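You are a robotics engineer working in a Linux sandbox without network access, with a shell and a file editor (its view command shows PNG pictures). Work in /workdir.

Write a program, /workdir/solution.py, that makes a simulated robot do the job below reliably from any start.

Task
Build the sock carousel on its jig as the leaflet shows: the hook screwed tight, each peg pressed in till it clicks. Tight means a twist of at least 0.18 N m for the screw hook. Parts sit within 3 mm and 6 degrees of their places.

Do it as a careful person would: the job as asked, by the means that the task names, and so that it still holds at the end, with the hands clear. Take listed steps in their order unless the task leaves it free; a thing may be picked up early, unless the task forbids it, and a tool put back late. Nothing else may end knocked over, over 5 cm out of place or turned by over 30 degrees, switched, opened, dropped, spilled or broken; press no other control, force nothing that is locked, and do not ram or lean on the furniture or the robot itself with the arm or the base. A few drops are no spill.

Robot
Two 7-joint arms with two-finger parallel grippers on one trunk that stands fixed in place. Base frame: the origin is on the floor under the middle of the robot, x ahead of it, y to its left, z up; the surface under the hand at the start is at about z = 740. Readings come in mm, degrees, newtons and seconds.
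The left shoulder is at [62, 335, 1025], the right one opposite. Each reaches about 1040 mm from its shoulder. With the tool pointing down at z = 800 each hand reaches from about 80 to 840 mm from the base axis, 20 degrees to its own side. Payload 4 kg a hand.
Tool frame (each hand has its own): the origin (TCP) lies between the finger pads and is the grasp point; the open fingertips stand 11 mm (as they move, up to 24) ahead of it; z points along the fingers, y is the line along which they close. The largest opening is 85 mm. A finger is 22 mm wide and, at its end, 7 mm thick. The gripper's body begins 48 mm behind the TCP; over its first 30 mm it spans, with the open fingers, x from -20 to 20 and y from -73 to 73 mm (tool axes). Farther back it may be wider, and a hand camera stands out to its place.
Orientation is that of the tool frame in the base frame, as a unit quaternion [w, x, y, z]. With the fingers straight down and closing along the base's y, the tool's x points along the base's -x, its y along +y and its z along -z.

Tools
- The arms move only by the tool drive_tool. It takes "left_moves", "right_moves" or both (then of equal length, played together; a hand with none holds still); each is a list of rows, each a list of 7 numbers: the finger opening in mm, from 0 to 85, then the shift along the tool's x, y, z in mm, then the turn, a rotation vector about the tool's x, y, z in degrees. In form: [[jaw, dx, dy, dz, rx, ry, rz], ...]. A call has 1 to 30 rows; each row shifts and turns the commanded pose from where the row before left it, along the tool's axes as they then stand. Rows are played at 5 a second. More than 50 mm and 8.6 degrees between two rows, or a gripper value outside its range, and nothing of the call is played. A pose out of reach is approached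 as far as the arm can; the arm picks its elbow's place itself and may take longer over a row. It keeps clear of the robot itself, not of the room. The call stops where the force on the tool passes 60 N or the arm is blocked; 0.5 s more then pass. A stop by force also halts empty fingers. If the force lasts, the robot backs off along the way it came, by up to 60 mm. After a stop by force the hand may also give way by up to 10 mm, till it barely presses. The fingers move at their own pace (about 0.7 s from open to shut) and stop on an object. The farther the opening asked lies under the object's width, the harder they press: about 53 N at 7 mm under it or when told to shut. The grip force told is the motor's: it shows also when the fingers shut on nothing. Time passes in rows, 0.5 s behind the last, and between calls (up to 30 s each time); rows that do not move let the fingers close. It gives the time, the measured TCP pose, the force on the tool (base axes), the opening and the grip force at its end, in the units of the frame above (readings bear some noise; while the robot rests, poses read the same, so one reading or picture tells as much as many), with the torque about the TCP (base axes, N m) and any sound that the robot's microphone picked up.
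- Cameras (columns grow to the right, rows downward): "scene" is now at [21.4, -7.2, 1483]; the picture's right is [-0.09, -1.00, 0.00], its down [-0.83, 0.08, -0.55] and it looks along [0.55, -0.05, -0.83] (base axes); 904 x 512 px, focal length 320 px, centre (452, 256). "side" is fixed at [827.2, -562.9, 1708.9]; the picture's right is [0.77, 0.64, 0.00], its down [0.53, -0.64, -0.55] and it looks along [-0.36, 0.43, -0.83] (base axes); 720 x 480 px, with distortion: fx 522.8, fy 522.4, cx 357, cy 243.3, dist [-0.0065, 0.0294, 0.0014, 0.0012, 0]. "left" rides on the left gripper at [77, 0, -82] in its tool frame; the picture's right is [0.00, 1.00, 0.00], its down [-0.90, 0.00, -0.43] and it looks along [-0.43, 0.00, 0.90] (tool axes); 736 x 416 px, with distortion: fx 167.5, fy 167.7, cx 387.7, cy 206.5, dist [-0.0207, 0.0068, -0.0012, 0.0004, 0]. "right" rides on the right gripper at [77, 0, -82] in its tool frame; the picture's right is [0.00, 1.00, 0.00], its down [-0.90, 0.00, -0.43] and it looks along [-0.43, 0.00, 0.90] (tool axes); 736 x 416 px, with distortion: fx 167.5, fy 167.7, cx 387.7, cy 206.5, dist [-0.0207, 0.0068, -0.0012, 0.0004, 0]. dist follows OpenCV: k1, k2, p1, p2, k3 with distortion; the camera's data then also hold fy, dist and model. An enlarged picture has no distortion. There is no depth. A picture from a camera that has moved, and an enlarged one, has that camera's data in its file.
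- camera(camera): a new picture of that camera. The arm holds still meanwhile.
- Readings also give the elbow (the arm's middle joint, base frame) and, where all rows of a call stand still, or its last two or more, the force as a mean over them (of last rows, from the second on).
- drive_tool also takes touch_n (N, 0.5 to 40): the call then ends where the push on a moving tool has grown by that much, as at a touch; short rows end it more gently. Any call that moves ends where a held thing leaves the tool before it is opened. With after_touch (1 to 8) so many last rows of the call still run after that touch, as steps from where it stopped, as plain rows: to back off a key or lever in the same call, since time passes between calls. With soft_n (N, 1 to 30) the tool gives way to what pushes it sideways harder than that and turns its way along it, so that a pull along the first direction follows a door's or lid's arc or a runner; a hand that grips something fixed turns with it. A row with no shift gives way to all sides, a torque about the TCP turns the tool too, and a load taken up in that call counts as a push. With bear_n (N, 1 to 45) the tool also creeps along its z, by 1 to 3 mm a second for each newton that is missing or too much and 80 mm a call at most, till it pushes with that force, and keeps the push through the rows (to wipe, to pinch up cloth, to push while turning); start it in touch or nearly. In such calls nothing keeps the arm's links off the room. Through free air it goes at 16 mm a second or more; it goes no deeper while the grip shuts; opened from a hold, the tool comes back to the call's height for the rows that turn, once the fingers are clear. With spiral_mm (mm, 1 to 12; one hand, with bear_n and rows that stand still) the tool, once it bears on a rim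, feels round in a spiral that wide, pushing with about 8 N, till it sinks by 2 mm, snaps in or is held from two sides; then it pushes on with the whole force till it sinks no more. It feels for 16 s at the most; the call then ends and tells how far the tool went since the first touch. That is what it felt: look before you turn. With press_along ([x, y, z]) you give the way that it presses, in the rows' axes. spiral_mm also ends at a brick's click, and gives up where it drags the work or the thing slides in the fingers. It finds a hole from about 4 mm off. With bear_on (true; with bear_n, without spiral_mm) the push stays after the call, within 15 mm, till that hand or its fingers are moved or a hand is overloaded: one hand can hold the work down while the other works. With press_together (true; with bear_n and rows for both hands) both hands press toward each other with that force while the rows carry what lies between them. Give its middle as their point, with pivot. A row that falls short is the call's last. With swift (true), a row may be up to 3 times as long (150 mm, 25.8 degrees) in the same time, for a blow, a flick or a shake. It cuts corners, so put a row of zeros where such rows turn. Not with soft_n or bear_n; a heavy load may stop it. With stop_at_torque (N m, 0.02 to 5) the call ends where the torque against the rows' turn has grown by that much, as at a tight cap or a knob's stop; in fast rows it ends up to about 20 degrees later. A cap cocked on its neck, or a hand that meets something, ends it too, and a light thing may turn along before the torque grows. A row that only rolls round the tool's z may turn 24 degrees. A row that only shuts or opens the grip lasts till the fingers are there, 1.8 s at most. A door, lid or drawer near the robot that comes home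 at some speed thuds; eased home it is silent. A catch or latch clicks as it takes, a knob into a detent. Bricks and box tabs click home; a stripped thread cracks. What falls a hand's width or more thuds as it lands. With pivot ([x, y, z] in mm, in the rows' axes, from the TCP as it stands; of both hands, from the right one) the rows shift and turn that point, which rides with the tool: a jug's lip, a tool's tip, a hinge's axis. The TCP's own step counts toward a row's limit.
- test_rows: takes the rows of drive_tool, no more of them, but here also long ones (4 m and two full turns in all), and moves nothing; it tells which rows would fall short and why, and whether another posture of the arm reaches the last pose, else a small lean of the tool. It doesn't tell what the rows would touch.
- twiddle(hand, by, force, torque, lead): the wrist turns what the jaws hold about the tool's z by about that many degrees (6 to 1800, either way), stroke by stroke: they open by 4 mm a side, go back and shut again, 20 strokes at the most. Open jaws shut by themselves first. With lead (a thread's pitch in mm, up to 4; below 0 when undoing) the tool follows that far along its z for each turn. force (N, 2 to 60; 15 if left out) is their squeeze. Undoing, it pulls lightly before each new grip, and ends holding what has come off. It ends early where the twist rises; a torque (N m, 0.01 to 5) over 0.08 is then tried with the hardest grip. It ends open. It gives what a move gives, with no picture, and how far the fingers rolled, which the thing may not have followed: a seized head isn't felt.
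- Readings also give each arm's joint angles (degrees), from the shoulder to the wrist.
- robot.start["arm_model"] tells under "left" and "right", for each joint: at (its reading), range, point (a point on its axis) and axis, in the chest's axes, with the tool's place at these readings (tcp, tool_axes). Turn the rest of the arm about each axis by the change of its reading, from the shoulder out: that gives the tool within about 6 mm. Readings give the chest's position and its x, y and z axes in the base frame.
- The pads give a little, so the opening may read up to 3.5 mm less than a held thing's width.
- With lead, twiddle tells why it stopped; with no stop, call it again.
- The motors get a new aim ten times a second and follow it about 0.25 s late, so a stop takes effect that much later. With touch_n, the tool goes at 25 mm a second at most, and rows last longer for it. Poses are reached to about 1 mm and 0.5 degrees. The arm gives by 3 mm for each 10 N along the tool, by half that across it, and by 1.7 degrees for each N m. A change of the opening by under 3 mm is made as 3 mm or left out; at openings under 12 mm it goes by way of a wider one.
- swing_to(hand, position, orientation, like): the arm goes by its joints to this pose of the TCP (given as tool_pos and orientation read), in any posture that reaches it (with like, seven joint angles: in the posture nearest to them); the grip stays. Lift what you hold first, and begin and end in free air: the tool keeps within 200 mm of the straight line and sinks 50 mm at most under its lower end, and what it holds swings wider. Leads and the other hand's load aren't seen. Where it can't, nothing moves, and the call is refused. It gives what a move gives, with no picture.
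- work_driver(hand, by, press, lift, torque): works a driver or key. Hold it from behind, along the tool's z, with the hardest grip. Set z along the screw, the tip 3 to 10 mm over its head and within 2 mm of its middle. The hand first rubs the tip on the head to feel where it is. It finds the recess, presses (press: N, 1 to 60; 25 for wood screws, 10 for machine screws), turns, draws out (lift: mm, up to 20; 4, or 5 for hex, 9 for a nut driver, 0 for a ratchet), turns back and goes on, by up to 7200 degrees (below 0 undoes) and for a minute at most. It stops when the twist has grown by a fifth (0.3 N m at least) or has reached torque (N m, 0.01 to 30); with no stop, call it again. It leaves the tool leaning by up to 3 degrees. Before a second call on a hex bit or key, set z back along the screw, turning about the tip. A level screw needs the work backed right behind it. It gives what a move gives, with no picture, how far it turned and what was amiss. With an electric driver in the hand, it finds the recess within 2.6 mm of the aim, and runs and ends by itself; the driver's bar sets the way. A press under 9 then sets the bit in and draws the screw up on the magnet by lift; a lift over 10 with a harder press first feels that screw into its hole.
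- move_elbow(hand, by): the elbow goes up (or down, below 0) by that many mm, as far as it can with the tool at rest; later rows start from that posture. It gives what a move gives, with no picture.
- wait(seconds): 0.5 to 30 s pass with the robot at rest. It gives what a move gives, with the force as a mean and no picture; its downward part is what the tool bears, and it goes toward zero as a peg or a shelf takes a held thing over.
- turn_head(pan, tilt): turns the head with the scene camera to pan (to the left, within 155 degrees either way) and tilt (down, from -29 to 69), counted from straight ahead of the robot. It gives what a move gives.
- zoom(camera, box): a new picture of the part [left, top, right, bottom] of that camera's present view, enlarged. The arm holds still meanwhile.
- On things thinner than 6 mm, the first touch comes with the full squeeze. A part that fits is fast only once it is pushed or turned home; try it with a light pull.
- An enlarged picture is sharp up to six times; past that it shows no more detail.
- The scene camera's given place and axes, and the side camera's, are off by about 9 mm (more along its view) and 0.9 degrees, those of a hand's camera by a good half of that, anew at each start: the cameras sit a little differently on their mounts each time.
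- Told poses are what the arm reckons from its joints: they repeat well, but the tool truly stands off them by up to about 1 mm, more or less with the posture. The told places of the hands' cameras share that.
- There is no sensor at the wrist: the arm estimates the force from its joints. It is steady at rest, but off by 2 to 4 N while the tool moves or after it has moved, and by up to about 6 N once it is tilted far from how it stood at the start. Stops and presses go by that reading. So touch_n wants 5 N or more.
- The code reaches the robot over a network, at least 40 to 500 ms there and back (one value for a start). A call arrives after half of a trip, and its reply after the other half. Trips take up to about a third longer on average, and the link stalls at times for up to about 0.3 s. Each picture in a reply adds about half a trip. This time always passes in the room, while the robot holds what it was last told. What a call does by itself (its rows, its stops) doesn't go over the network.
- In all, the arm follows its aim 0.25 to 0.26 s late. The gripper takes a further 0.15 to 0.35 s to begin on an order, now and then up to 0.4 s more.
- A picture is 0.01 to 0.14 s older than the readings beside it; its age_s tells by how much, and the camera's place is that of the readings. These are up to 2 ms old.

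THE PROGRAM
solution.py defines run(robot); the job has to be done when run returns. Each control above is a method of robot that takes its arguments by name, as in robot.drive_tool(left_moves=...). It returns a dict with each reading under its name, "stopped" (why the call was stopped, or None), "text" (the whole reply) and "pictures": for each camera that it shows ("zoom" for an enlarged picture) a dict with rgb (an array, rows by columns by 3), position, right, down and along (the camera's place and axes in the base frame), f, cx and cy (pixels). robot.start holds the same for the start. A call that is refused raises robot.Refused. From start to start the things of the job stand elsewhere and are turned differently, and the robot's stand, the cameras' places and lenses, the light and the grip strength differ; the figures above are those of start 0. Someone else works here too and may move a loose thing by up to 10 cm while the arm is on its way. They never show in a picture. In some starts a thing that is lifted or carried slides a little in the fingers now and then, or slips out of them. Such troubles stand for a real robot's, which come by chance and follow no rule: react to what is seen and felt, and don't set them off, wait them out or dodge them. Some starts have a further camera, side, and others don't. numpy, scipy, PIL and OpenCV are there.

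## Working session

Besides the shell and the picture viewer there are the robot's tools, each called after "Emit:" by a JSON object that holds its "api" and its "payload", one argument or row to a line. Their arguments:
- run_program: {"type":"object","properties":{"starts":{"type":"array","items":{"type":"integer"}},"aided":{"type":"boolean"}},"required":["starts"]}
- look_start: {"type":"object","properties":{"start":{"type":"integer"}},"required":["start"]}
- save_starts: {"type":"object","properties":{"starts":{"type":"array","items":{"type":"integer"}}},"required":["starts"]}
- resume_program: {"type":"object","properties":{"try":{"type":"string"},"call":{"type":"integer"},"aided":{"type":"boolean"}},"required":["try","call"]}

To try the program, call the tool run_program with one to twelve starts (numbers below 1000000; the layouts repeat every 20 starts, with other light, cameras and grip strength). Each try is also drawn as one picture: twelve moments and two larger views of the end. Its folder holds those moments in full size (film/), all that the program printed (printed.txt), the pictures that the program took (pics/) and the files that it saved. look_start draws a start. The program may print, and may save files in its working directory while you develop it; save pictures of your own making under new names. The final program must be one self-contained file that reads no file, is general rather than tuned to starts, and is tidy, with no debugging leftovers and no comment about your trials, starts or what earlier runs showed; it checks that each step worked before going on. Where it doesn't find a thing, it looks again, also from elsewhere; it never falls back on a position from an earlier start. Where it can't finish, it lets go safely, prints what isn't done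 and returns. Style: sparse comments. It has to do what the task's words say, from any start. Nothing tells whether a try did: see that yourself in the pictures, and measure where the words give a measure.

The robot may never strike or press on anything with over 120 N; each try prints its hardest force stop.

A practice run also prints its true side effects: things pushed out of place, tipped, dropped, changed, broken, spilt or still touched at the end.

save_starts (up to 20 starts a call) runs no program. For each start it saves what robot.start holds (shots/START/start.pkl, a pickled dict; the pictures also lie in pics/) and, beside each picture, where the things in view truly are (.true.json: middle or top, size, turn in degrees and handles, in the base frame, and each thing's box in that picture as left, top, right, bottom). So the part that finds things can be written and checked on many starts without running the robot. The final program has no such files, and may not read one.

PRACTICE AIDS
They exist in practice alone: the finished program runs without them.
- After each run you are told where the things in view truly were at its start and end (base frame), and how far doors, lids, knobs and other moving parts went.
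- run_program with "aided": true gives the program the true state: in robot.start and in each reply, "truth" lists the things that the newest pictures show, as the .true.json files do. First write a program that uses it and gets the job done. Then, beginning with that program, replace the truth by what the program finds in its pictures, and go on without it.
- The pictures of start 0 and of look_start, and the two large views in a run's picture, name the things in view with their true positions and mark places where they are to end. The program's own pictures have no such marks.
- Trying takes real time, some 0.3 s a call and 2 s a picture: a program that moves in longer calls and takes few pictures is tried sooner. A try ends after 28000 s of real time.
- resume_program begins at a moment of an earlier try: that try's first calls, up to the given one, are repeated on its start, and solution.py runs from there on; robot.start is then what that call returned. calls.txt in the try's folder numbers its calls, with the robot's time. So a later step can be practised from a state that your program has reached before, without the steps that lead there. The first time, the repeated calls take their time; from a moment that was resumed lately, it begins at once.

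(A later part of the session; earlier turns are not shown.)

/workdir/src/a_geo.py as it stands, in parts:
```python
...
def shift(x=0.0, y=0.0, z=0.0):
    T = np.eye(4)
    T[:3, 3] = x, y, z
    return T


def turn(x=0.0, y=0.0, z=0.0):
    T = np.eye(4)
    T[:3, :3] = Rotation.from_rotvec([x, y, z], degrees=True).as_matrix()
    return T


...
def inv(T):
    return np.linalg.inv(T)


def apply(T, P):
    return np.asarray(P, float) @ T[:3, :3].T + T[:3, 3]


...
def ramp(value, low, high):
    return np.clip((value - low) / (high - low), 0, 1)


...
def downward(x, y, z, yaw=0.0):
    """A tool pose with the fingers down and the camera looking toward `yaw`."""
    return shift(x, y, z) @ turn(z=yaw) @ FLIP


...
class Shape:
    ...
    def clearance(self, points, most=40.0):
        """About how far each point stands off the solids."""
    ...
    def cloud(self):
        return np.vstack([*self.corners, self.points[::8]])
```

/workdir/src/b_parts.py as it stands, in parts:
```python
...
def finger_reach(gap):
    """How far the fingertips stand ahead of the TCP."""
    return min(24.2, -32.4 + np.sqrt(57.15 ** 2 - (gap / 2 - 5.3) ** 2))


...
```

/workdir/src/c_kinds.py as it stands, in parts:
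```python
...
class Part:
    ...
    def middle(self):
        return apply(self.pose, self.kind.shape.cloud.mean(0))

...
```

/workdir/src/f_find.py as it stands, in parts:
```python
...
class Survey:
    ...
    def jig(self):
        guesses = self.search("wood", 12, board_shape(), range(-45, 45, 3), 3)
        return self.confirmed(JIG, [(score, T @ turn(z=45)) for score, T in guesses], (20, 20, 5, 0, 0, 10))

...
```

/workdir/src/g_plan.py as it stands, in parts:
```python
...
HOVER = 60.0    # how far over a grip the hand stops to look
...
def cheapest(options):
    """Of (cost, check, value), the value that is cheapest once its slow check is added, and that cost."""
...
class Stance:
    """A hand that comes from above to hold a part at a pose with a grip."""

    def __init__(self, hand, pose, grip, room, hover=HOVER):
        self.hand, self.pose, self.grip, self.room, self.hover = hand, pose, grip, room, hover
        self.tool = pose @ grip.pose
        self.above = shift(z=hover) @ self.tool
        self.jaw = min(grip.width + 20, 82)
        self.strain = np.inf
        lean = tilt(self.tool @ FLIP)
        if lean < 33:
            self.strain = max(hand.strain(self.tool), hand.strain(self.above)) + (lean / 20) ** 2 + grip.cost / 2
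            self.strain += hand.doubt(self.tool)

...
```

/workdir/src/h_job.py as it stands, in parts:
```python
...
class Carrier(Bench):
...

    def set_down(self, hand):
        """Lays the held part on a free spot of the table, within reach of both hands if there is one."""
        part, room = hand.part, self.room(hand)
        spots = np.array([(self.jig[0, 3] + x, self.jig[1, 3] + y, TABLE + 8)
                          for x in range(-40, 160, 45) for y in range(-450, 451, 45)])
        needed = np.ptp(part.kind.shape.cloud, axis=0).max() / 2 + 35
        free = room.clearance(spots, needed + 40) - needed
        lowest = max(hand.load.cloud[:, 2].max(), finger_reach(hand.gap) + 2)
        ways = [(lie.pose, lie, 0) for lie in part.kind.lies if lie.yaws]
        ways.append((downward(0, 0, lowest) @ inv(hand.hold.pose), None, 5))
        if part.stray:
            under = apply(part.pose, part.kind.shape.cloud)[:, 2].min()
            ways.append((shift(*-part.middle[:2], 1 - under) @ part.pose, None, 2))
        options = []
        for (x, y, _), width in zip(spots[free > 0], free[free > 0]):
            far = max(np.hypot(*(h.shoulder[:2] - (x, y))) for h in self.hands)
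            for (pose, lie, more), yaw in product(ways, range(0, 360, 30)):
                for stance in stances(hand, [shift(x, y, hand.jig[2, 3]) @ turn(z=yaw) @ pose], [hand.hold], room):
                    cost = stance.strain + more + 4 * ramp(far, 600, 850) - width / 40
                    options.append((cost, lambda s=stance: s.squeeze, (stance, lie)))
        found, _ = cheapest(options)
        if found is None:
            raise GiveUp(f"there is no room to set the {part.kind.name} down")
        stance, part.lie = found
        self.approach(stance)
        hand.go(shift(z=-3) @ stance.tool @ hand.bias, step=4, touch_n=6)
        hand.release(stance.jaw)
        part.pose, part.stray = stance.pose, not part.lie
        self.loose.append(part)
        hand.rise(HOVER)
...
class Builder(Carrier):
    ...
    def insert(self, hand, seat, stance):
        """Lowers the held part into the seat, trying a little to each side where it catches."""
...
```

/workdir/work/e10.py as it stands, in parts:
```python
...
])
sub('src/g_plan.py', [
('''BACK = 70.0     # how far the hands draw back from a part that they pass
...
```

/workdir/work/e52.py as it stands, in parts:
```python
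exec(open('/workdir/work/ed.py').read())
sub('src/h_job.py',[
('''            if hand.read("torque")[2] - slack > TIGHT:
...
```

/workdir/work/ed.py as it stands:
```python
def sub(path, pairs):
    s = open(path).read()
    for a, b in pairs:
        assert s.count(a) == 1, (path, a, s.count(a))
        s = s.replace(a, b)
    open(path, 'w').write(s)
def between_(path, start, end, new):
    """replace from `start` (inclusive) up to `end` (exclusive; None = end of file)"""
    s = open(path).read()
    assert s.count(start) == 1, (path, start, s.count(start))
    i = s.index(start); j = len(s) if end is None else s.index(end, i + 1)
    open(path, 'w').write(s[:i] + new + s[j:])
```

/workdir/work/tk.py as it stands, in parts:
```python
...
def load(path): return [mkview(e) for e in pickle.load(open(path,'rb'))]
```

View /workdir/work/o.png

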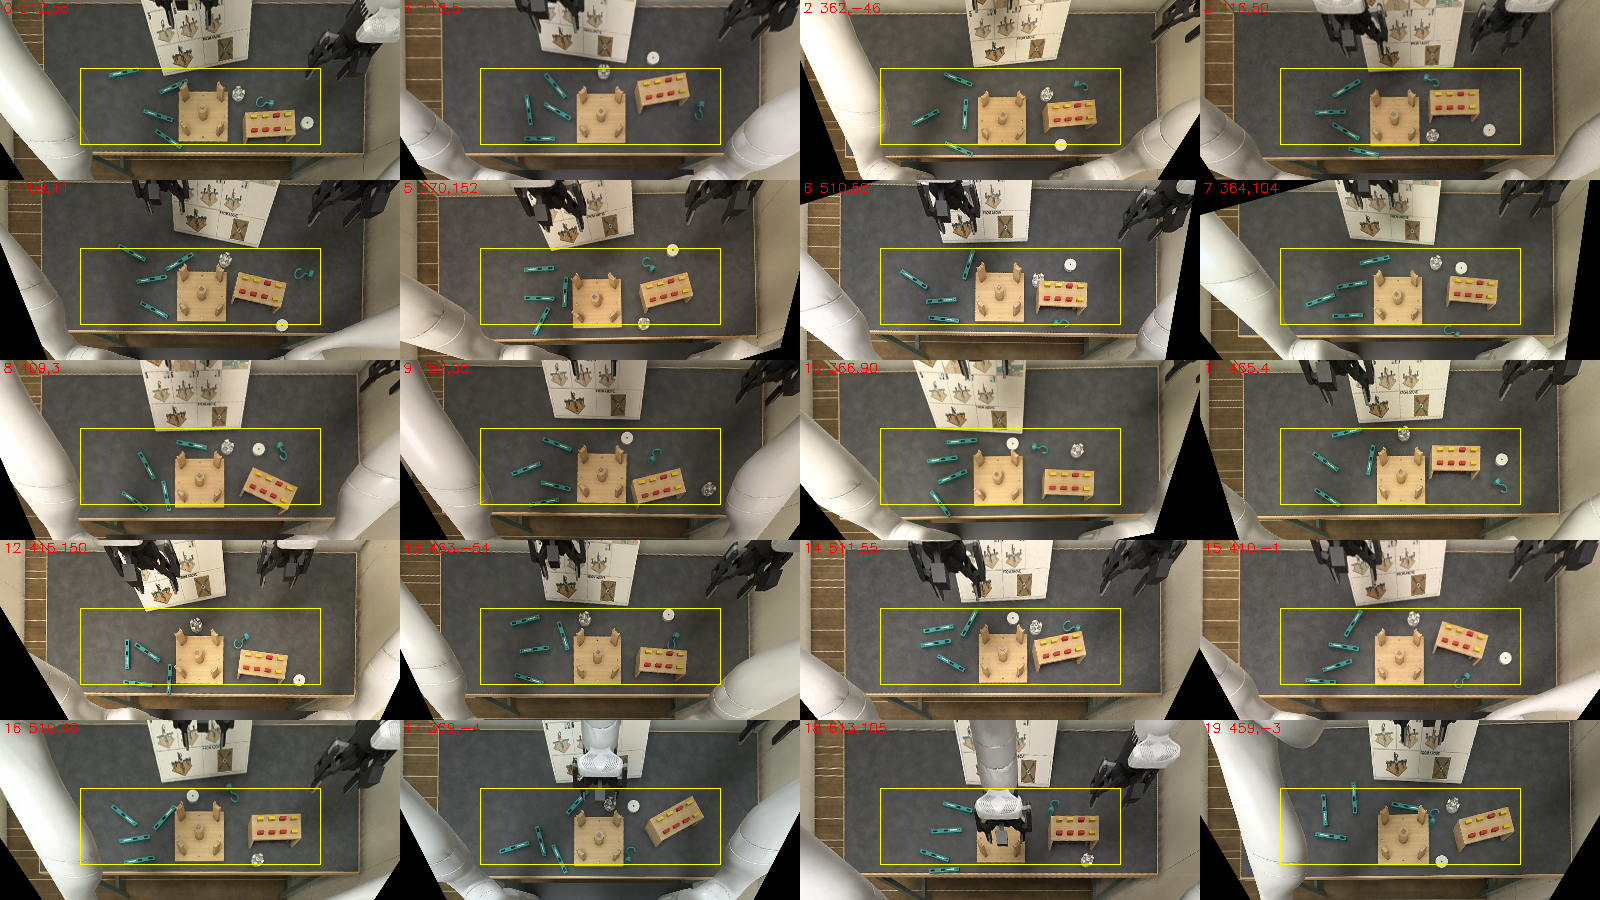

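```bash
cd /workdir && python - <<'E'
import sys; sys.path.insert(0,'work')
from ed import *
sub('src/g_plan.py',[
('''    def __init__(self, hand, pose, grip, room, hover=HOVER):''','''    def __init__(self, hand, pose, grip, room, hover=HOVER, steepest=33):'''),
('if lean < 33:','if lean < steepest:'),
])
between_('src/h_job.py','    def set_down(self, hand):','        found, _ = cheapest(options)','''    def set_down(self, hand):
        """Lays the held part on a free spot of the table, within reach of both hands if there is one."""
        part, room = hand.part, self.room(hand)
        spots = hand.jig[:3, 3] + [(x, y, 0) for x in range(-40, 230, 45) for y in range(-585, 586, 45)]
        lowest = max(hand.load.cloud[:, 2].max(), finger_reach(hand.gap) + 2)
        ways = [(lie.pose, lie, 0) for lie in part.kind.lies if lie.yaws]
        ways.append((downward(0, 0, lowest) @ inv(hand.hold.pose), None, 14))
        if part.stray:
            under = apply(part.pose, part.kind.shape.cloud)[:, 2].min()
            ways.append((shift(*-part.middle[:2], 1 - under) @ part.pose, None, 2))
        options = []
        for (pose, lie, more), yaw in product(ways, range(0, 360, 30)):
            outline = apply(turn(z=yaw) @ pose, part.kind.shape.cloud)[:, :2]
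            outline = np.insert(outline[ConvexHull(outline).vertices], 2, 8, axis=1)
            outline = np.vstack([outline, outline * (0.5, 0.5, 1), (0, 0, 8)])
            free = room.clearance((spots[:, None] + outline).reshape(-1, 3), 95).reshape(len(spots), -1).min(1)
            for spot, width in zip(spots[free > 35], free[free > 35]):
                stance = Stance(hand, shift(*spot) @ turn(z=yaw) @ pose, hand.hold, room, steepest=70)
                far = max(np.hypot(*(h.shoulder - spot)[:2]) for h in self.hands)
                cost = stance.strain + more + 4 * ramp(far, 600, 850) - width / 30
                options.append((cost, lambda s=stance: s.squeeze, (stance, lie)))
''')
E
head -14 src/a_geo.py; sed -n '/^class Shape/,$p' src/a_geo.py | sed -n '/def cloud/,$p'; grep -v -E "^ +v[0-9]+ " runs/054_start320/trace.txt | sed -n '/FORCED cover/,$p' | cut -c1-230
```

```text
"""Builds the sock carousel: hub, four arms, cover, hook, red pegs, yellow pegs.

Lengths are mm, angles degrees. A pose is a 4x4 matrix in the base frame.
"""
from copy import copy
from functools import cache, cached_property, partial
from itertools import islice, product

import cv2
import numpy as np
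from scipy import ndimage
from scipy.optimize import linear_sum_assignment
from scipy.spatial.transform import Rotation

    def cloud(self):
        return np.vstack([*self.corners, self.points[::8]])


FORCED cover at [ 487. -458.  745.]
Trying again: the cover seems to lie against something.
[178] t272.4 survey 
[192] t288.5 review 
    ...............
  traces#0 white []
  traces#1 white [[111.0, -331.0, 826.0], [100.0, 327.0, 850.0], [490.0, -454.0, 771.0], [969.0, -228.0, 854.0]]
      TEST right hand would fall short: row 8 (row 8: the arm would meet the robot's body; short by 30.0 mm and 4.0 degrees; no clear posture reaches the last pose from here)
      TEST right hand would fall short: row 8, 9 (row 8: the arm would meet the robot's body; short by 20.0 mm and 3.0 degrees; no clear posture reaches the last pose from here)
      TEST right hand would fall short: row 7, 8, 9 (row 7: the arm would meet the robot's body; short by 4.0 mm and 0.0 degrees; no clear posture reaches the last pose from here)
      TEST right hand would fall short: row 8, 9, 10 (row 8: the arm would meet the robot's body; short by 32.0 mm and 4.0 degrees; no clear posture reaches the last pose from here)
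      TEST right hand would fall short: row 8 (row 8: the arm would meet the robot's body; short by 31.0 mm and 5.0 degrees; no clear posture reaches the last pose from here)
      TEST right hand would fall short: row 8, 9 (row 8: the arm would meet the robot's body; short by 30.0 mm and 4.0 degrees; no clear posture reaches the last pose from here)
      TEST right hand would fall short: row 8, 9, 10 (row 8: the arm would meet the robot's body; short by 27.0 mm and 3.0 degrees; no clear posture reaches the last pose from here)
      TEST right hand would fall short: row 8, 9, 10, 11 (row 8: the arm would meet the robot's body; short by 26.0 mm and 3.0 degrees; no clear posture reaches the last pose from here)
      TEST right hand would fall short: row 9, 10 (row 9: the arm would meet the robot's body; short by 34.0 mm and 1.0 degrees; another posture of the arm reaches the last pose)
      TEST right hand would fall short: row 8, 9 (row 8: the arm would meet the robot's body; short by 40.0 mm and 1.0 degrees; no clear posture reaches the last pose from here)
      TEST right hand would fall short: row 8, 9 (row 8: the arm would meet the robot's body; short by 39.0 mm and 0.0 degrees; no clear posture reaches the last pose from here)
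      TEST right hand would fall short: row 8, 9 (row 8: the arm would meet the robot's body; short by 38.0 mm and 1.0 degrees; no clear posture reaches the last pose from here)
      TEST right hand would fall short: row 4, 5, 6, 7 (row 4: the arm would meet the robot's body; short by 17.0 mm and 7.0 degrees; no clear posture reaches the last pose from here)
      TEST right hand would fall short: row 5, 6, 7 (row 5: the arm would meet the robot's body; short by 16.0 mm and 7.0 degrees; no clear posture reaches the last pose from here)
      TEST right hand would fall short: row 6, 7 (row 6: the arm would meet the robot's body; short by 12.0 mm and 6.0 degrees; no clear posture reaches the last pose from here; it does with the tool turned by [-1.0, 15.0, 0.0] de
      TEST right hand would fall short: row 7 (row 7: the arm would meet the robot's body; short by 9.0 mm and 7.0 degrees; no clear posture reaches the last pose from here)
      TEST right hand would fall short: row 7 (row 7: the arm would meet the robot's body; short by 9.0 mm and 7.0 degrees; no clear posture reaches the last pose from here)
      TEST right hand would fall short: row 7 (row 7: the arm would meet the robot's body; short by 9.0 mm and 7.0 degrees; no clear posture reaches the last pose from here)
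      TEST right hand would fall short: row 7 (row 7: the arm would meet the robot's body; short by 9.0 mm and 7.0 degrees; no clear posture reaches the last pose from here)
      TEST right hand would fall short: row 2, 3, 4, 5, 6, 7 (row 2: the arm would meet the robot's body; short by 7.0 mm and 4.0 degrees; no clear posture reaches the last pose from here)
      TEST right hand would fall short: row 3, 4, 5, 6, 7 (row 3: the arm would meet the robot's body; short by 11.0 mm and 7.0 degrees; no clear posture reaches the last pose from here)
      TEST right hand would fall short: row 3, 4, 5, 6 (row 3: the arm would meet the robot's body; short by 11.0 mm and 8.0 degrees; no clear posture reaches the last pose from here)
      TEST right hand would fall short: row 4, 5, 6, 7 (row 4: the arm would meet the robot's body; short by 10.0 mm and 6.0 degrees; no clear posture reaches the last pose from here)
      TEST right hand would fall short: row 3, 4, 5, 6, 7 (row 3: the arm would meet the robot's body; short by 10.0 mm and 7.0 degrees; no clear posture reaches the last pose from here)
      TEST right hand would fall short: row 3, 4, 5, 6, 7 (row 3: the arm would meet the robot's body; short by 4.0 mm and 4.0 degrees; no clear posture reaches the last pose from here)
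      TEST right hand would fall short: row 5, 6 (row 5: the arm would meet the robot's body; short by 7.0 mm and 7.0 degrees; no clear posture reaches the last pose from here)
      TEST right hand would fall short: row 3, 4, 5, 6, 7 (row 3: the arm would meet the robot's body; short by 12.0 mm and 7.0 degrees; no clear posture reaches the last pose from here)
      TEST right hand would fall short: row 2, 3, 4, 5, 6, 7 (row 2: the arm would meet the robot's body; short by 10.0 mm and 6.0 degrees; no clear posture reaches the last pose from here)
      TEST right hand would fall short: row 2, 3, 4, 5, 6, 7 (row 2: the arm would meet the robot's body; short by 12.0 mm and 7.0 degrees; no clear posture reaches the last pose from here)
      TEST right hand would fall short: row 2, 3, 4, 5, 6, 7 (row 2: the arm would meet the robot's body; short by 14.0 mm and 7.0 degrees; no clear posture reaches the last pose from here)
  study#2 cover v55.. spot [ 111. -331.  826.] score 0.08 mid [  92.72 -315.25  924.22] tilt 131 true ([487.0, -458.0, 745.0], 0) 4s
      TEST right hand would fall short: row 1, 2, 3, 4, 5, 6, 7, 8, 9, 10 (row 1: the arm would meet the robot's body; short by 18.0 mm and 7.0 degrees; another posture of the arm reaches the last pose)
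  swing right [136.3, -22.2, 1.2, 122.2, 3.3, 94.4, 9.3] -> [-28.2, 14.6, -7.8, 94.9, 2.2, 70.8, -10.0] None
      TEST left hand would fall short: row 11, 12, 13 (row 11: the arm would meet the robot's body; short by 19.0 mm and 5.0 degrees; no clear posture reaches the last pose from here)
      TEST left hand would fall short: row 10, 11, 12, 13 (row 10: the arm would meet the robot's body; short by 5.0 mm and 1.0 degrees; no clear posture reaches the last pose from here)
      TEST left hand would fall short: row 10, 11, 12, 13 (row 10: the arm would meet the robot's body; short by 16.0 mm and 4.0 degrees; no clear posture reaches the last pose from here)
      TEST left hand would fall short: row 10, 11, 12, 13 (row 10: the arm would meet the robot's body; short by 10.0 mm and 3.0 degrees; no clear posture reaches the last pose from here)
      TEST left hand would fall short: row 11, 12, 13 (row 11: the arm would meet the robot's body; short by 5.0 mm and 1.0 degrees; no clear posture reaches the last pose from here; it does with the tool turned by [-18.0, 23.0, 9
      TEST left hand would fall short: row 11, 12, 13 (row 11: the arm would meet the robot's body; short by 16.0 mm and 4.0 degrees; no clear posture reaches the last pose from here)
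      TEST left hand would fall short: row 11, 12, 13 (row 11: the arm would meet the robot's body; short by 30.0 mm and 8.0 degrees; no clear posture reaches the last pose from here)
      TEST left hand would fall short: row 12, 13 (row 12: the arm would meet the robot's body; short by 27.0 mm and 7.0 degrees; no clear posture reaches the last pose from here)
      TEST left hand would fall short: row 1, 2, 3, 4, 5, 6, 7, 8, 9, 10, 11, 12, 13, 14, 15, 16, 17, 18, 19, 20, 21 (row 1: the arm would meet the robot's body; short by 1.0 mm and 6.0 degrees; no clear posture reaches the last p
      TEST left hand would fall short: row 1, 2, 3, 4, 5, 7 (row 1: the arm would meet the robot's body; short by 4.0 mm and 4.0 degrees; no clear posture reaches the last pose from here)
      TEST left hand would fall short: row 3, 4, 5, 6 (row 3: the arm would meet the robot's body; short by 7.0 mm and 7.0 degrees; no clear posture reaches the last pose from here; it does with the tool turned by [-15.0, 3.0, 0.0
      TEST left hand would fall short: row 6, 7 (row 6: the arm would meet the robot's body; short by 9.0 mm and 7.0 degrees; no clear posture reaches the last pose from here)
      TEST left hand would fall short: row 6, 7 (row 6: the arm would meet the robot's body; short by 9.0 mm and 7.0 degrees; no clear posture reaches the last pose from here)
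      TEST left hand would fall short: row 6, 7 (row 6: the arm would meet the robot's body; short by 9.0 mm and 7.0 degrees; no clear posture reaches the last pose from here)
      TEST left hand would fall short: row 6, 7 (row 6: the arm would meet the robot's body; short by 9.0 mm and 7.0 degrees; no clear posture reaches the last pose from here)
      TEST left hand would fall short: row 2, 3, 4, 5, 6, 7 (row 2: the arm would meet the robot's body; short by 6.0 mm and 3.0 degrees; no clear posture reaches the last pose from here)
      TEST left hand would fall short: row 2, 3, 4, 5, 6, 7 (row 2: the arm would meet the robot's body; short by 6.0 mm and 3.0 degrees; no clear posture reaches the last pose from here)
      TEST left hand would fall short: row 3, 4, 5, 6 (row 3: the arm would meet the robot's body; short by 13.0 mm and 8.0 degrees; no clear posture reaches the last pose from here)
      TEST left hand would fall short: row 4, 5, 6, 7 (row 4: the arm would meet the robot's body; short by 5.0 mm and 3.0 degrees; no clear posture reaches the last pose from here)
      TEST left hand would fall short: row 3, 4, 5, 6, 7 (row 3: the arm would meet the robot's body; short by 10.0 mm and 7.0 degrees; no clear posture reaches the last pose from here)
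      TEST left hand would fall short: row 3, 4, 5, 6, 7 (row 3: the arm would meet the robot's body; short by 3.0 mm and 3.0 degrees; no clear posture reaches the last pose from here)
      TEST left hand would fall short: row 6 (row 6: the arm would meet the robot's body; short by 7.0 mm and 7.0 degrees; no clear posture reaches the last pose from here)
      TEST left hand would fall short: row 3, 4, 5, 6, 7 (row 3: the arm would meet the robot's body; short by 13.0 mm and 7.0 degrees; no clear posture reaches the last pose from here)
      TEST left hand would fall short: row 2, 3, 4, 5, 6, 7 (row 2: the arm would meet the robot's body; short by 6.0 mm and 3.0 degrees; no clear posture reaches the last pose from here)
      TEST left hand would fall short: row 2, 3, 4, 5, 6, 7 (row 2: the arm would meet the robot's body; short by 6.0 mm and 3.0 degrees; no clear posture reaches the last pose from here)
      TEST left hand would fall short: row 2, 3, 4, 5, 6, 7 (row 2: the arm would meet the robot's body; short by 7.0 mm and 4.0 degrees; no clear posture reaches the last pose from here)
  study#3 cover v61.. spot [100. 327. 850.] score 0.16 mid [ 93.83 348.29 949.5 ] tilt 74 true ([487.0, -458.0, 745.0], 0) 6s
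      TEST left hand would fall short: row 2, 3, 4, 5, 6, 7, 8, 9, 10, 11, 12, 13, 14, 15, 24 (row 2: the arm would meet the robot's body; short by 20.0 mm and 8.0 degrees; another posture of the arm reaches the last pose)
  swing left [120.9, -21.9, -13.4, 121.3, -0.1, 93.7, 19.3] -> [-28.0, 14.4, -7.5, 94.8, 2.0, 70.9, -9.9] None
  study#4 cover v67.. spot [ 490. -454.  771.] score 0.94 mid [ 486.72 -457.93  743.85] tilt 180 true ([487.0, -458.0, 745.0], 0) 8s
    [('arm', 402, 219, 740, 0), ('arm', 656, 195, 740, 0), ('arm', 516, 270, 740, 0), ('hook', 610, -276, 754, 96), ('hub', 621, -121, 740, 0), ('arm', 562, 435, 740, 0), ('cover', 487, -458, 739, 0)] yyrryryr missing []
FORCED hub at [ 621. -121.  755.]
EXTRACT right lean 39 width 50 at [-33. -12.  27.]
[348] t438.2 extract hub right 
[353] t464.5 set_down right
      [356] t473.4 right [ 608.1 -175.1  807.4] F[-0.9, -0.4, 0.3] gap 23 heard None  touch
Trying again: the hub may have tipped over.
[364] t485.4 survey 
[378] t501.4 review 
    ...............
  traces#5 white []
  traces#6 white [[111.0, -330.0, 829.0], [100.0, 326.0, 851.0], [490.0, -454.0, 771.0], [968.0, -230.0, 854.0]]
      TEST right hand would fall short: row 8 (row 8: the arm would meet the robot's body; short by 30.0 mm and 4.0 degrees; no clear posture reaches the last pose from here)
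      TEST right hand would fall short: row 8, 9 (row 8: the arm would meet the robot's body; short by 28.0 mm and 4.0 degrees; no clear posture reaches the last pose from here)
      TEST right hand would fall short: row 8, 9 (row 8: the arm would meet the robot's body; short by 39.0 mm and 5.0 degrees; no clear posture reaches the last pose from here)
      TEST right hand would fall short: row 8, 9, 10 (row 8: the arm would meet the robot's body; short by 35.0 mm and 4.0 degrees; no clear posture reaches the last pose from here)
      TEST right hand would fall short: row 8 (row 8: the arm would meet the robot's body; short by 38.0 mm and 6.0 degrees; no clear posture reaches the last pose from here)
      TEST right hand would fall short: row 8, 9 (row 8: the arm would meet the robot's body; short by 22.0 mm and 3.0 degrees; no clear posture reaches the last pose from here)
      TEST right hand would fall short: row 8, 9, 10 (row 8: the arm would meet the robot's body; short by 20.0 mm and 2.0 degrees; no clear posture reaches the last pose from here)
      TEST right hand would fall short: row 8, 9, 10, 11 (row 8: the arm would meet the robot's body; short by 19.0 mm and 2.0 degrees; no clear posture reaches the last pose from here)
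      TEST right hand would fall short: row 9, 10 (row 9: the arm would meet the robot's body; short by 35.0 mm and 1.0 degrees; another posture of the arm reaches the last pose)
      TEST right hand would fall short: row 8, 9 (row 8: the arm would meet the robot's body; short by 41.0 mm and 1.0 degrees; no clear posture reaches the last pose from here)
      TEST right hand would fall short: row 7, 8, 9 (row 7: the arm would meet the robot's body; short by 15.0 mm and 0.0 degrees; no clear posture reaches the last pose from here)
      TEST right hand would fall short: row 7, 8, 9 (row 7: the arm would meet the robot's body; short by 6.0 mm and 0.0 degrees; no clear posture reaches the last pose from here)
      TEST right hand would fall short: row 4, 5, 6, 7 (row 4: the arm would meet the robot's body; short by 18.0 mm and 8.0 degrees; no clear posture reaches the last pose from here)
      TEST right hand would fall short: row 5, 6, 7 (row 5: the arm would meet the robot's body; short by 16.0 mm and 7.0 degrees; no clear posture reaches the last pose from here)
      TEST right hand would fall short: row 6, 7 (row 6: the arm would meet the robot's body; short by 13.0 mm and 7.0 degrees; no clear posture reaches the last pose from here; it does with the tool turned by [-1.0, 15.0, 0.0] de
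      TEST right hand would fall short: row 7 (row 7: the arm would meet the robot's body; short by 9.0 mm and 7.0 degrees; no clear posture reaches the last pose from here)
      TEST right hand would fall short: row 7 (row 7: the arm would meet the robot's body; short by 9.0 mm and 7.0 degrees; no clear posture reaches the last pose from here)
      TEST right hand would fall short: row 7 (row 7: the arm would meet the robot's body; short by 9.0 mm and 7.0 degrees; no clear posture reaches the last pose from here)
      TEST right hand would fall short: row 7 (row 7: the arm would meet the robot's body; short by 9.0 mm and 7.0 degrees; no clear posture reaches the last pose from here)
      TEST right hand would fall short: row 2, 3, 4, 5, 6, 7 (row 2: the arm would meet the robot's body; short by 6.0 mm and 3.0 degrees; no clear posture reaches the last pose from here)
      TEST right hand would fall short: row 3, 4, 5, 6, 7 (row 3: the arm would meet the robot's body; short by 11.0 mm and 7.0 degrees; no clear posture reaches the last pose from here)
      TEST right hand would fall short: row 3, 4, 5, 6 (row 3: the arm would meet the robot's body; short by 11.0 mm and 7.0 degrees; no clear posture reaches the last pose from here)
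      TEST right hand would fall short: row 4, 5, 6, 7 (row 4: the arm would meet the robot's body; short by 10.0 mm and 6.0 degrees; no clear posture reaches the last pose from here)
      TEST right hand would fall short: row 3, 4, 5, 6, 7 (row 3: the arm would meet the robot's body; short by 10.0 mm and 7.0 degrees; no clear posture reaches the last pose from here)
      TEST right hand would fall short: row 3, 4, 5, 6, 7 (row 3: the arm would meet the robot's body; short by 4.0 mm and 4.0 degrees; no clear posture reaches the last pose from here)
      TEST right hand would fall short: row 5, 6 (row 5: the arm would meet the robot's body; short by 7.0 mm and 7.0 degrees; no clear posture reaches the last pose from here)
      TEST right hand would fall short: row 3, 4, 5, 6, 7 (row 3: the arm would meet the robot's body; short by 12.0 mm and 7.0 degrees; no clear posture reaches the last pose from here)
      TEST right hand would fall short: row 2, 3, 4, 5, 6, 7 (row 2: the arm would meet the robot's body; short by 9.0 mm and 5.0 degrees; no clear posture reaches the last pose from here)
      TEST right hand would fall short: row 2, 3, 4, 5, 6, 7 (row 2: the arm would meet the robot's body; short by 11.0 mm and 6.0 degrees; no clear posture reaches the last pose from here)
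      TEST right hand would fall short: row 2, 3, 4, 5, 6, 7 (row 2: the arm would meet the robot's body; short by 14.0 mm and 7.0 degrees; no clear posture reaches the last pose from here)
  study#7 cover v89.. spot [ 111. -330.  829.] score 0.08 mid [  93.19 -315.18  924.63] tilt 130 true ([487.0, -458.0, 745.0], 0) 6s
      TEST right hand would fall short: row 1, 2, 3, 4, 5, 6, 7, 8, 9 (row 1: the arm would meet the robot's body; short by 18.0 mm and 7.0 degrees; another posture of the arm reaches the last pose)
  swing right [134.0, -22.1, 0.1, 122.1, 3.0, 94.4, 11.1] -> [-28.3, 14.7, -7.7, 94.5, 2.1, 71.2, -9.7] None
      TEST left hand would fall short: row 11, 12, 13 (row 11: the arm would meet the robot's body; short by 19.0 mm and 5.0 degrees; no clear posture reaches the last pose from here)
      TEST left hand would fall short: row 11, 12, 13 (row 11: the arm would meet the robot's body; short by 28.0 mm and 8.0 degrees; no clear posture reaches the last pose from here)
      TEST left hand would fall short: row 10, 11, 12, 13 (row 10: the arm would meet the robot's body; short by 13.0 mm and 3.0 degrees; no clear posture reaches the last pose from here)
      TEST left hand would fall short: row 10, 11, 12, 13 (row 10: the arm would meet the robot's body; short by 20.0 mm and 5.0 degrees; no clear posture reaches the last pose from here)
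      TEST left hand would fall short: row 11, 12, 13 (row 11: the arm would meet the robot's body; short by 5.0 mm and 1.0 degrees; no clear posture reaches the last pose from here)
      TEST left hand would fall short: row 11, 12, 13 (row 11: the arm would meet the robot's body; short by 13.0 mm and 3.0 degrees; no clear posture reaches the last pose from here)
      TEST left hand would fall short: row 11, 12, 13 (row 11: the arm would meet the robot's body; short by 26.0 mm and 7.0 degrees; no clear posture reaches the last pose from here)
      TEST left hand would fall short: row 12, 13 (row 12: the arm would meet the robot's body; short by 20.0 mm and 5.0 degrees; no clear posture reaches the last pose from here)
      TEST left hand would fall short: row 2, 3, 4, 5, 6, 7, 8, 9, 10, 11, 12, 13, 14, 15, 16, 17, 18, 19, 20, 21 (row 2: the arm would meet the robot's body; short by 4.0 mm and 15.0 degrees; no clear posture reaches the last pos
      TEST left hand would fall short: row 1, 2, 3, 4, 5, 7 (row 1: the arm would meet the robot's body; short by 3.0 mm and 3.0 degrees; no clear posture reaches the last pose from here)
      TEST left hand would fall short: row 3, 4, 5, 6, 7 (row 3: the arm would meet the robot's body; short by 8.0 mm and 7.0 degrees; no clear posture reaches the last pose from here; it does with the tool turned by [-15.0, 3.0, 
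      TEST left hand would fall short: row 6, 7 (row 6: the arm would meet the robot's body; short by 9.0 mm and 7.0 degrees; no clear posture reaches the last pose from here)
      TEST left hand would fall short: row 6, 7 (row 6: the arm would meet the robot's body; short by 9.0 mm and 7.0 degrees; no clear posture reaches the last pose from here)
      TEST left hand would fall short: row 6, 7 (row 6: the arm would meet the robot's body; short by 9.0 mm and 7.0 degrees; no clear posture reaches the last pose from here)
      TEST left hand would fall short: row 6, 7 (row 6: the arm would meet the robot's body; short by 9.0 mm and 7.0 degrees; no clear posture reaches the last pose from here)
      TEST left hand would fall short: row 2, 3, 4, 5, 6, 7 (row 2: the arm would meet the robot's body; short by 7.0 mm and 4.0 degrees; no clear posture reaches the last pose from here)
      TEST left hand would fall short: row 2, 3, 4, 5, 6, 7 (row 2: the arm would meet the robot's body; short by 6.0 mm and 3.0 degrees; no clear posture reaches the last pose from here)
      TEST left hand would fall short: row 3, 4, 5, 6 (row 3: the arm would meet the robot's body; short by 13.0 mm and 8.0 degrees; no clear posture reaches the last pose from here)
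      TEST left hand would fall short: row 4, 5, 6, 7 (row 4: the arm would meet the robot's body; short by 11.0 mm and 6.0 degrees; no clear posture reaches the last pose from here)
      TEST left hand would fall short: row 3, 4, 5, 6, 7 (row 3: the arm would meet the robot's body; short by 10.0 mm and 7.0 degrees; no clear posture reaches the last pose from here)
      TEST left hand would fall short: row 3, 4, 5, 6, 7 (row 3: the arm would meet the robot's body; short by 3.0 mm and 3.0 degrees; no clear posture reaches the last pose from here)
      TEST left hand would fall short: row 6 (row 6: the arm would meet the robot's body; short by 7.0 mm and 7.0 degrees; no clear posture reaches the last pose from here)
      TEST left hand would fall short: row 3, 4, 5, 6, 7 (row 3: the arm would meet the robot's body; short by 13.0 mm and 6.0 degrees; no clear posture reaches the last pose from here)
      TEST left hand would fall short: row 2, 3, 4, 5, 6, 7 (row 2: the arm would meet the robot's body; short by 6.0 mm and 3.0 degrees; no clear posture reaches the last pose from here)
      TEST left hand would fall short: row 2, 3, 4, 5, 6, 7 (row 2: the arm would meet the robot's body; short by 7.0 mm and 3.0 degrees; no clear posture reaches the last pose from here)
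      TEST left hand would fall short: row 2, 3, 4, 5, 6, 7 (row 2: the arm would meet the robot's body; short by 7.0 mm and 4.0 degrees; no clear posture reaches the last pose from here)
  study#8 cover v95.. spot [100. 326. 851.] score 0.28 mid [ 98.29 342.7  940.79] tilt 90 true ([487.0, -458.0, 745.0], 0) 6s
      TEST left hand would fall short: row 2, 3, 4, 5, 6, 7, 8, 9, 10, 11, 12, 13, 14, 15, 24 (row 2: the arm would meet the robot's body; short by 20.0 mm and 8.0 degrees; another posture of the arm reaches the last pose)
  swing left [119.3, -21.2, -14.6, 121.2, -0.1, 93.6, 20.1] -> [-28.5, 14.3, -8.1, 95.0, 2.1, 70.7, -10.0] None
  study#9 cover v101.. spot [ 490. -454.  771.] score 0.96 mid [ 486.74 -457.98  743.92] tilt 180 true ([487.0, -458.0, 745.0], 0) 8s
    [('arm', 402, 219, 740, 0), ('arm', 656, 194, 740, 0), ('arm', 517, 269, 740, 0), ('hook', 611, -275, 754, 96), ('hub', 618, -207, 740, 0), ('arm', 562, 435, 740, 0), ('cover', 487, -458, 739, 0)] yyrryryr missing []
Stopped: test over. Not done: hub, arm, arm, arm, arm, cover, hook, red peg, red peg, red peg, red peg, yellow peg, yellow peg, yellow peg, yellow peg
real 535s robot 665.8 calls 539 views 108
```

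```bash
cd /workdir && cat src/f_find.py
```

```text
# ---------------------------------------------------------------- finding things

CELL = 2.5
GROUND = np.stack(np.meshgrid(np.arange(80, 980, CELL), np.arange(-720, 720, CELL)), -1)


def footprint(shape, T, half):
    return shape.outline(lambda points: apply(T, points)[:, :2] / CELL + half, (2 * half + 1,) * 2)


def grown(mask, mm):
    return cv2.dilate(mask, cv2.getStructuringElement(cv2.MORPH_ELLIPSE, (2 * int(mm / CELL) + 1,) * 2))


class Survey:
    """Pictures of the table from above, merged into ground plans."""

    def __init__(self, views):
        self.views = views
        self.known = Shape()

    def plan(self, colour, height):
        points = np.dstack([GROUND, np.full(GROUND.shape[:2], TABLE + height)])
        total, weight = np.zeros(GROUND.shape[:2], np.float32), 1e-6
        for view in self.views:
            pixels = view.project(points)
            free = 1 - Shape().add(view.mask).add(self.known).outline(view.project, view.size)
            steep = unit(view.eye - points)[..., 2] ** 12
            w = view.sample(cv2.erode(free, None).astype(np.float32), pixels) * view.inside(pixels) * steep
            total += w * view.sample(view.tints[colour].astype(np.float32), pixels)
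            weight = weight + w
        return (total / weight).astype(np.float32)

    def search(self, colour, height, shape, yaws, count=1, rim=None):
        """The best places on the table for the shape, with their scores."""
        plan = self.plan(colour, height)
        half = int((np.linalg.norm(shape.cloud[:, :2], axis=1).max() + 30) / CELL)
        best, turned = np.full(plan.shape, -1.0), np.zeros(plan.shape)
        for yaw in yaws:
            own = footprint(shape, turn(z=yaw), half)
            band = footprint(rim, turn(z=yaw), half) if rim else grown(own, 13) - grown(own, 3)
            score = cv2.filter2D(plan, -1, own / own.sum() - band / band.sum(), borderType=cv2.BORDER_CONSTANT)
            turned[score > best] = yaw
            best = np.maximum(best, score)
        found = []
        for _ in range(count):
            cell = np.unravel_index(best.argmax(), best.shape)
            T = shift(*GROUND[cell], TABLE) @ turn(z=turned[cell])
            found.append((best[cell], T))
            taken = shape.outline(lambda p: (apply(T, p)[:, :2] - GROUND[0, 0]) / CELL, best.shape[::-1])
            best[(grown(taken, 15) > 0) | (np.linalg.norm(GROUND - GROUND[cell], axis=2) < 20)] = -1
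        return found

    def showing(self, shape, T, count=1):
        """The pictures that show the shape at T best."""
        points = apply(T, shape.cloud)

        def worth(view):
            seen = view.inside(view.project(points)) & ~view.mask.hides(view.eye, points)
            seen &= ~self.known.hides(view.eye, points, -3)
            return seen.mean() ** 2 * view.f / np.linalg.norm(view.eye - T[:3, 3]) ** 2
        return sorted(self.views, key=worth, reverse=True)[:count]

    def refine(self, shape, T, spread=FLAT, count=1):
        return fit(self.showing(shape, T, count), shape, T, spread, COARSE)

    def confirmed(self, shape, guesses, spread=FLAT):
        """The pose, of (score, pose) guesses, that colours and edges bear out best, or None."""
        tried = [(score, *self.refine(shape, T, spread)) for score, T in guesses if score > 0.2]
        score, T, share = max(tried, key=lambda entry: entry[0] + entry[2], default=(0, None, 0))
        return T if share > 0.3 and score + share > 0.9 else None

    def jig(self):
        guesses = self.search("wood", 12, board_shape(), range(-45, 45, 3), 3)
        return self.confirmed(JIG, [(score, T @ turn(z=45)) for score, T in guesses], (20, 20, 5, 0, 0, 10))

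    def rest(self):
        return self.confirmed(REST, self.search("wood", 70, REST, range(0, 180, 4), 4))

    def leaflet(self):
        foot, front = Shape(), Shape()
        foot.block(2, 22, -210, 210, 0, 1)
        front.block(-22, -2, -210, 210, 0, 1)
        (score, T), = self.search("white", 0, foot, range(-50, 51, 2), rim=front)
        return self.refine(LEAFLET, T, count=3)[0] if score > 0.25 else None

    def pegs(self, rest):
        """The pegs that stand in the rest."""
        found = []
        for hole in HOLES:
            views = self.showing(HEAD, rest @ hole, 2)
            share, colour = max((colour_share([view], HEAD, rest @ hole, colour), colour)
                                for colour in SLOTS for view in views)
            if share > 0.35:
                found.append(Part(KINDS[colour], rest @ hole))
        return found

    def lying(self, wanted):
        """Parts that lie on the table, as many of each kind as `wanted` lists at the most."""
        guesses = []
        for kind in dict.fromkeys(wanted):
            for lie in (lie for lie in kind.lies if lie.yaws):
                for score, ground in self.search(kind.colour, lie.height, lie.shape, lie.yaws, 6):
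                    if score > 0.42:
                        edges, _, ground = best_lie(self.showing(lie.shape, ground), [lie], ground, COARSE)
                        guesses.append((score + edges, Part(kind, ground @ lie.pose, lie)))
        found, wanted = [], list(wanted)
        for score, part in sorted(guesses, key=lambda guess: -guess[0]):
            if score > 0.85 and part.kind in wanted and not any(overlap(part, other) for other in found):
                wanted.remove(part.kind)
                found.append(part)
        return found


def overlap(a, b):
    points = apply(inv(b.pose) @ a.pose, a.kind.shape.cloud)
    return np.mean(b.kind.shape.clearance(points) < 5) > 0.3


def carve(views, colour, points, alike):
    """Which points may, and which seem to, lie in something of this colour other than the things `alike`."""
    seen, agree, fresh = np.zeros((3, len(points)))
    for view in views:
        pixels = view.project(points)
        clear = view.inside(pixels) & ~view.mask.hides(view.eye, points, 1.0)
        tinted = clear & (view.sample(view.tints[colour].astype(np.float32), pixels) > 0.35)
        known = cv2.dilate(alike.outline(view.project, view.size), None, iterations=3)
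        seen += clear
        agree += tinted
        fresh += tinted & (view.sample(known, pixels) == 0)
    may = agree >= 0.8 * seen
    return may, may & (fresh >= 2)


def lattice(low, high, step):
    return np.stack(np.meshgrid(*[np.arange(a, b, step) for a, b in zip(low, high)], indexing="ij"), -1)


def lumps(grid, solid):
    """The connected sets of solid points, the largest first."""
    labels, count = ndimage.label(solid.reshape(grid.shape[:3]), np.ones((3, 3, 3)))
    sizes = np.bincount(labels.ravel(), minlength=count + 1)[1:]
    return [grid[labels == k + 1] for k in np.argsort(-sizes)[:8] if sizes[k] >= 5]


def traces(views, colour, alike):
    """Spots, on the table or up on something, where an unknown thing of this colour seems to be."""
    grid = lattice((*GROUND[0, 0], TABLE + 4), (*GROUND[-1, -1], TABLE + 150), 7)
    return [lump.mean(0) for lump in lumps(grid, carve(views, colour, grid.reshape(-1, 3), alike)[1])]


def likely_poses(shape, grid, may, lump, count):
    """Poses in which the shape covers the lump and keeps to where it may be, found by random climbs."""
    rng, step = np.random.default_rng(0), grid[0, 0, 1, 2] - grid[0, 0, 0, 2]
    middle = shape.cloud.mean(0)
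    own = lattice(shape.cloud.min(0) - 30, shape.cloud.max(0) + 30, 2)
    gaps = np.maximum(shape.clearance(own.reshape(-1, 3)), 0).reshape(own.shape[:3])
    body, lump = rng.choice(own[gaps == 0], 120) - middle, rng.choice(lump, 120)
    outside = ndimage.distance_transform_edt(~may.reshape(grid.shape[:3])) * step

    def read(field, cells):
        return ndimage.map_coordinates(field, np.moveaxis(cells, -1, 0), order=1, mode="nearest").mean(1)

    def cost(turns, places):
        R = turns.as_matrix()
        world = body @ R.transpose(0, 2, 1) + places[:, None]
        inner = (lump - places[:, None]) @ R + middle
        return (read(outside, (world - grid[0, 0, 0]) / step) + np.maximum(TABLE - world[..., 2], 0).mean(1)
                + 0.5 * read(gaps, (inner - own[0, 0, 0]) / 2))

    turns, places = Rotation.from_quat(rng.normal(size=(200, 4))), np.tile(lump.mean(0), (200, 1))
    costs = cost(turns, places)
    for size in np.geomspace(1, 0.05, 250):
        tried = (Rotation.from_rotvec(rng.normal(0, 0.5 * size, (200, 3))) * turns,
                 places + rng.normal(0, 7 * size, (200, 3)))
        new = cost(*tried)
        better = (new < costs)[:, None]
        turns = Rotation.from_quat(np.where(better, tried[0].as_quat(), turns.as_quat()))
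        places, costs = np.where(better, tried[1], places), np.minimum(new, costs)
    poses = []
    for k in np.argsort(costs):
        T = shift(*places[k]) @ turn(*turns[int(k)].as_rotvec(degrees=True)) @ shift(*-middle)
        if len(poses) < count and all(apart(T, U)[0] > 8 or apart(T, U)[1] > 18 for U in poses):
            poses.append(T)
    return poses


def stray_pose(views, kind, spot, alike):
    """The score and the pose of a part that lies in any way near the spot."""
    grid = lattice((*spot[:2] - 100, TABLE + 1.5), (*spot[:2] + 100, TABLE + 200), 3)
    may, seems = carve(views, kind.colour, grid.reshape(-1, 3), alike)
    found = lumps(grid, seems)
    if not found:
        return 0.0, None
    lump = max(found, key=lambda points: len(points) ** 0.5 / (25 + np.linalg.norm(points.mean(0) - spot)))
    free = (6, 6, 6, 12, 12, 12)
    rough = [match(views[::2], kind.shape, T, free, COARSE) for T in likely_poses(kind.shape, grid, may, lump, 24)]
    rough.sort(key=lambda entry: -entry[0])
    middle = shift(*(kind.shape.cloud.min(0) + kind.shape.cloud.max(0)) / 2)
    twins = [rough[0][1] @ middle @ turn(*half) @ inv(middle) for half in 180 * np.eye(3)]
    return max((match(views, kind.shape, T, free) for T in [T for _, T in rough[:4]] + twins),
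               key=lambda entry: entry[0])
```

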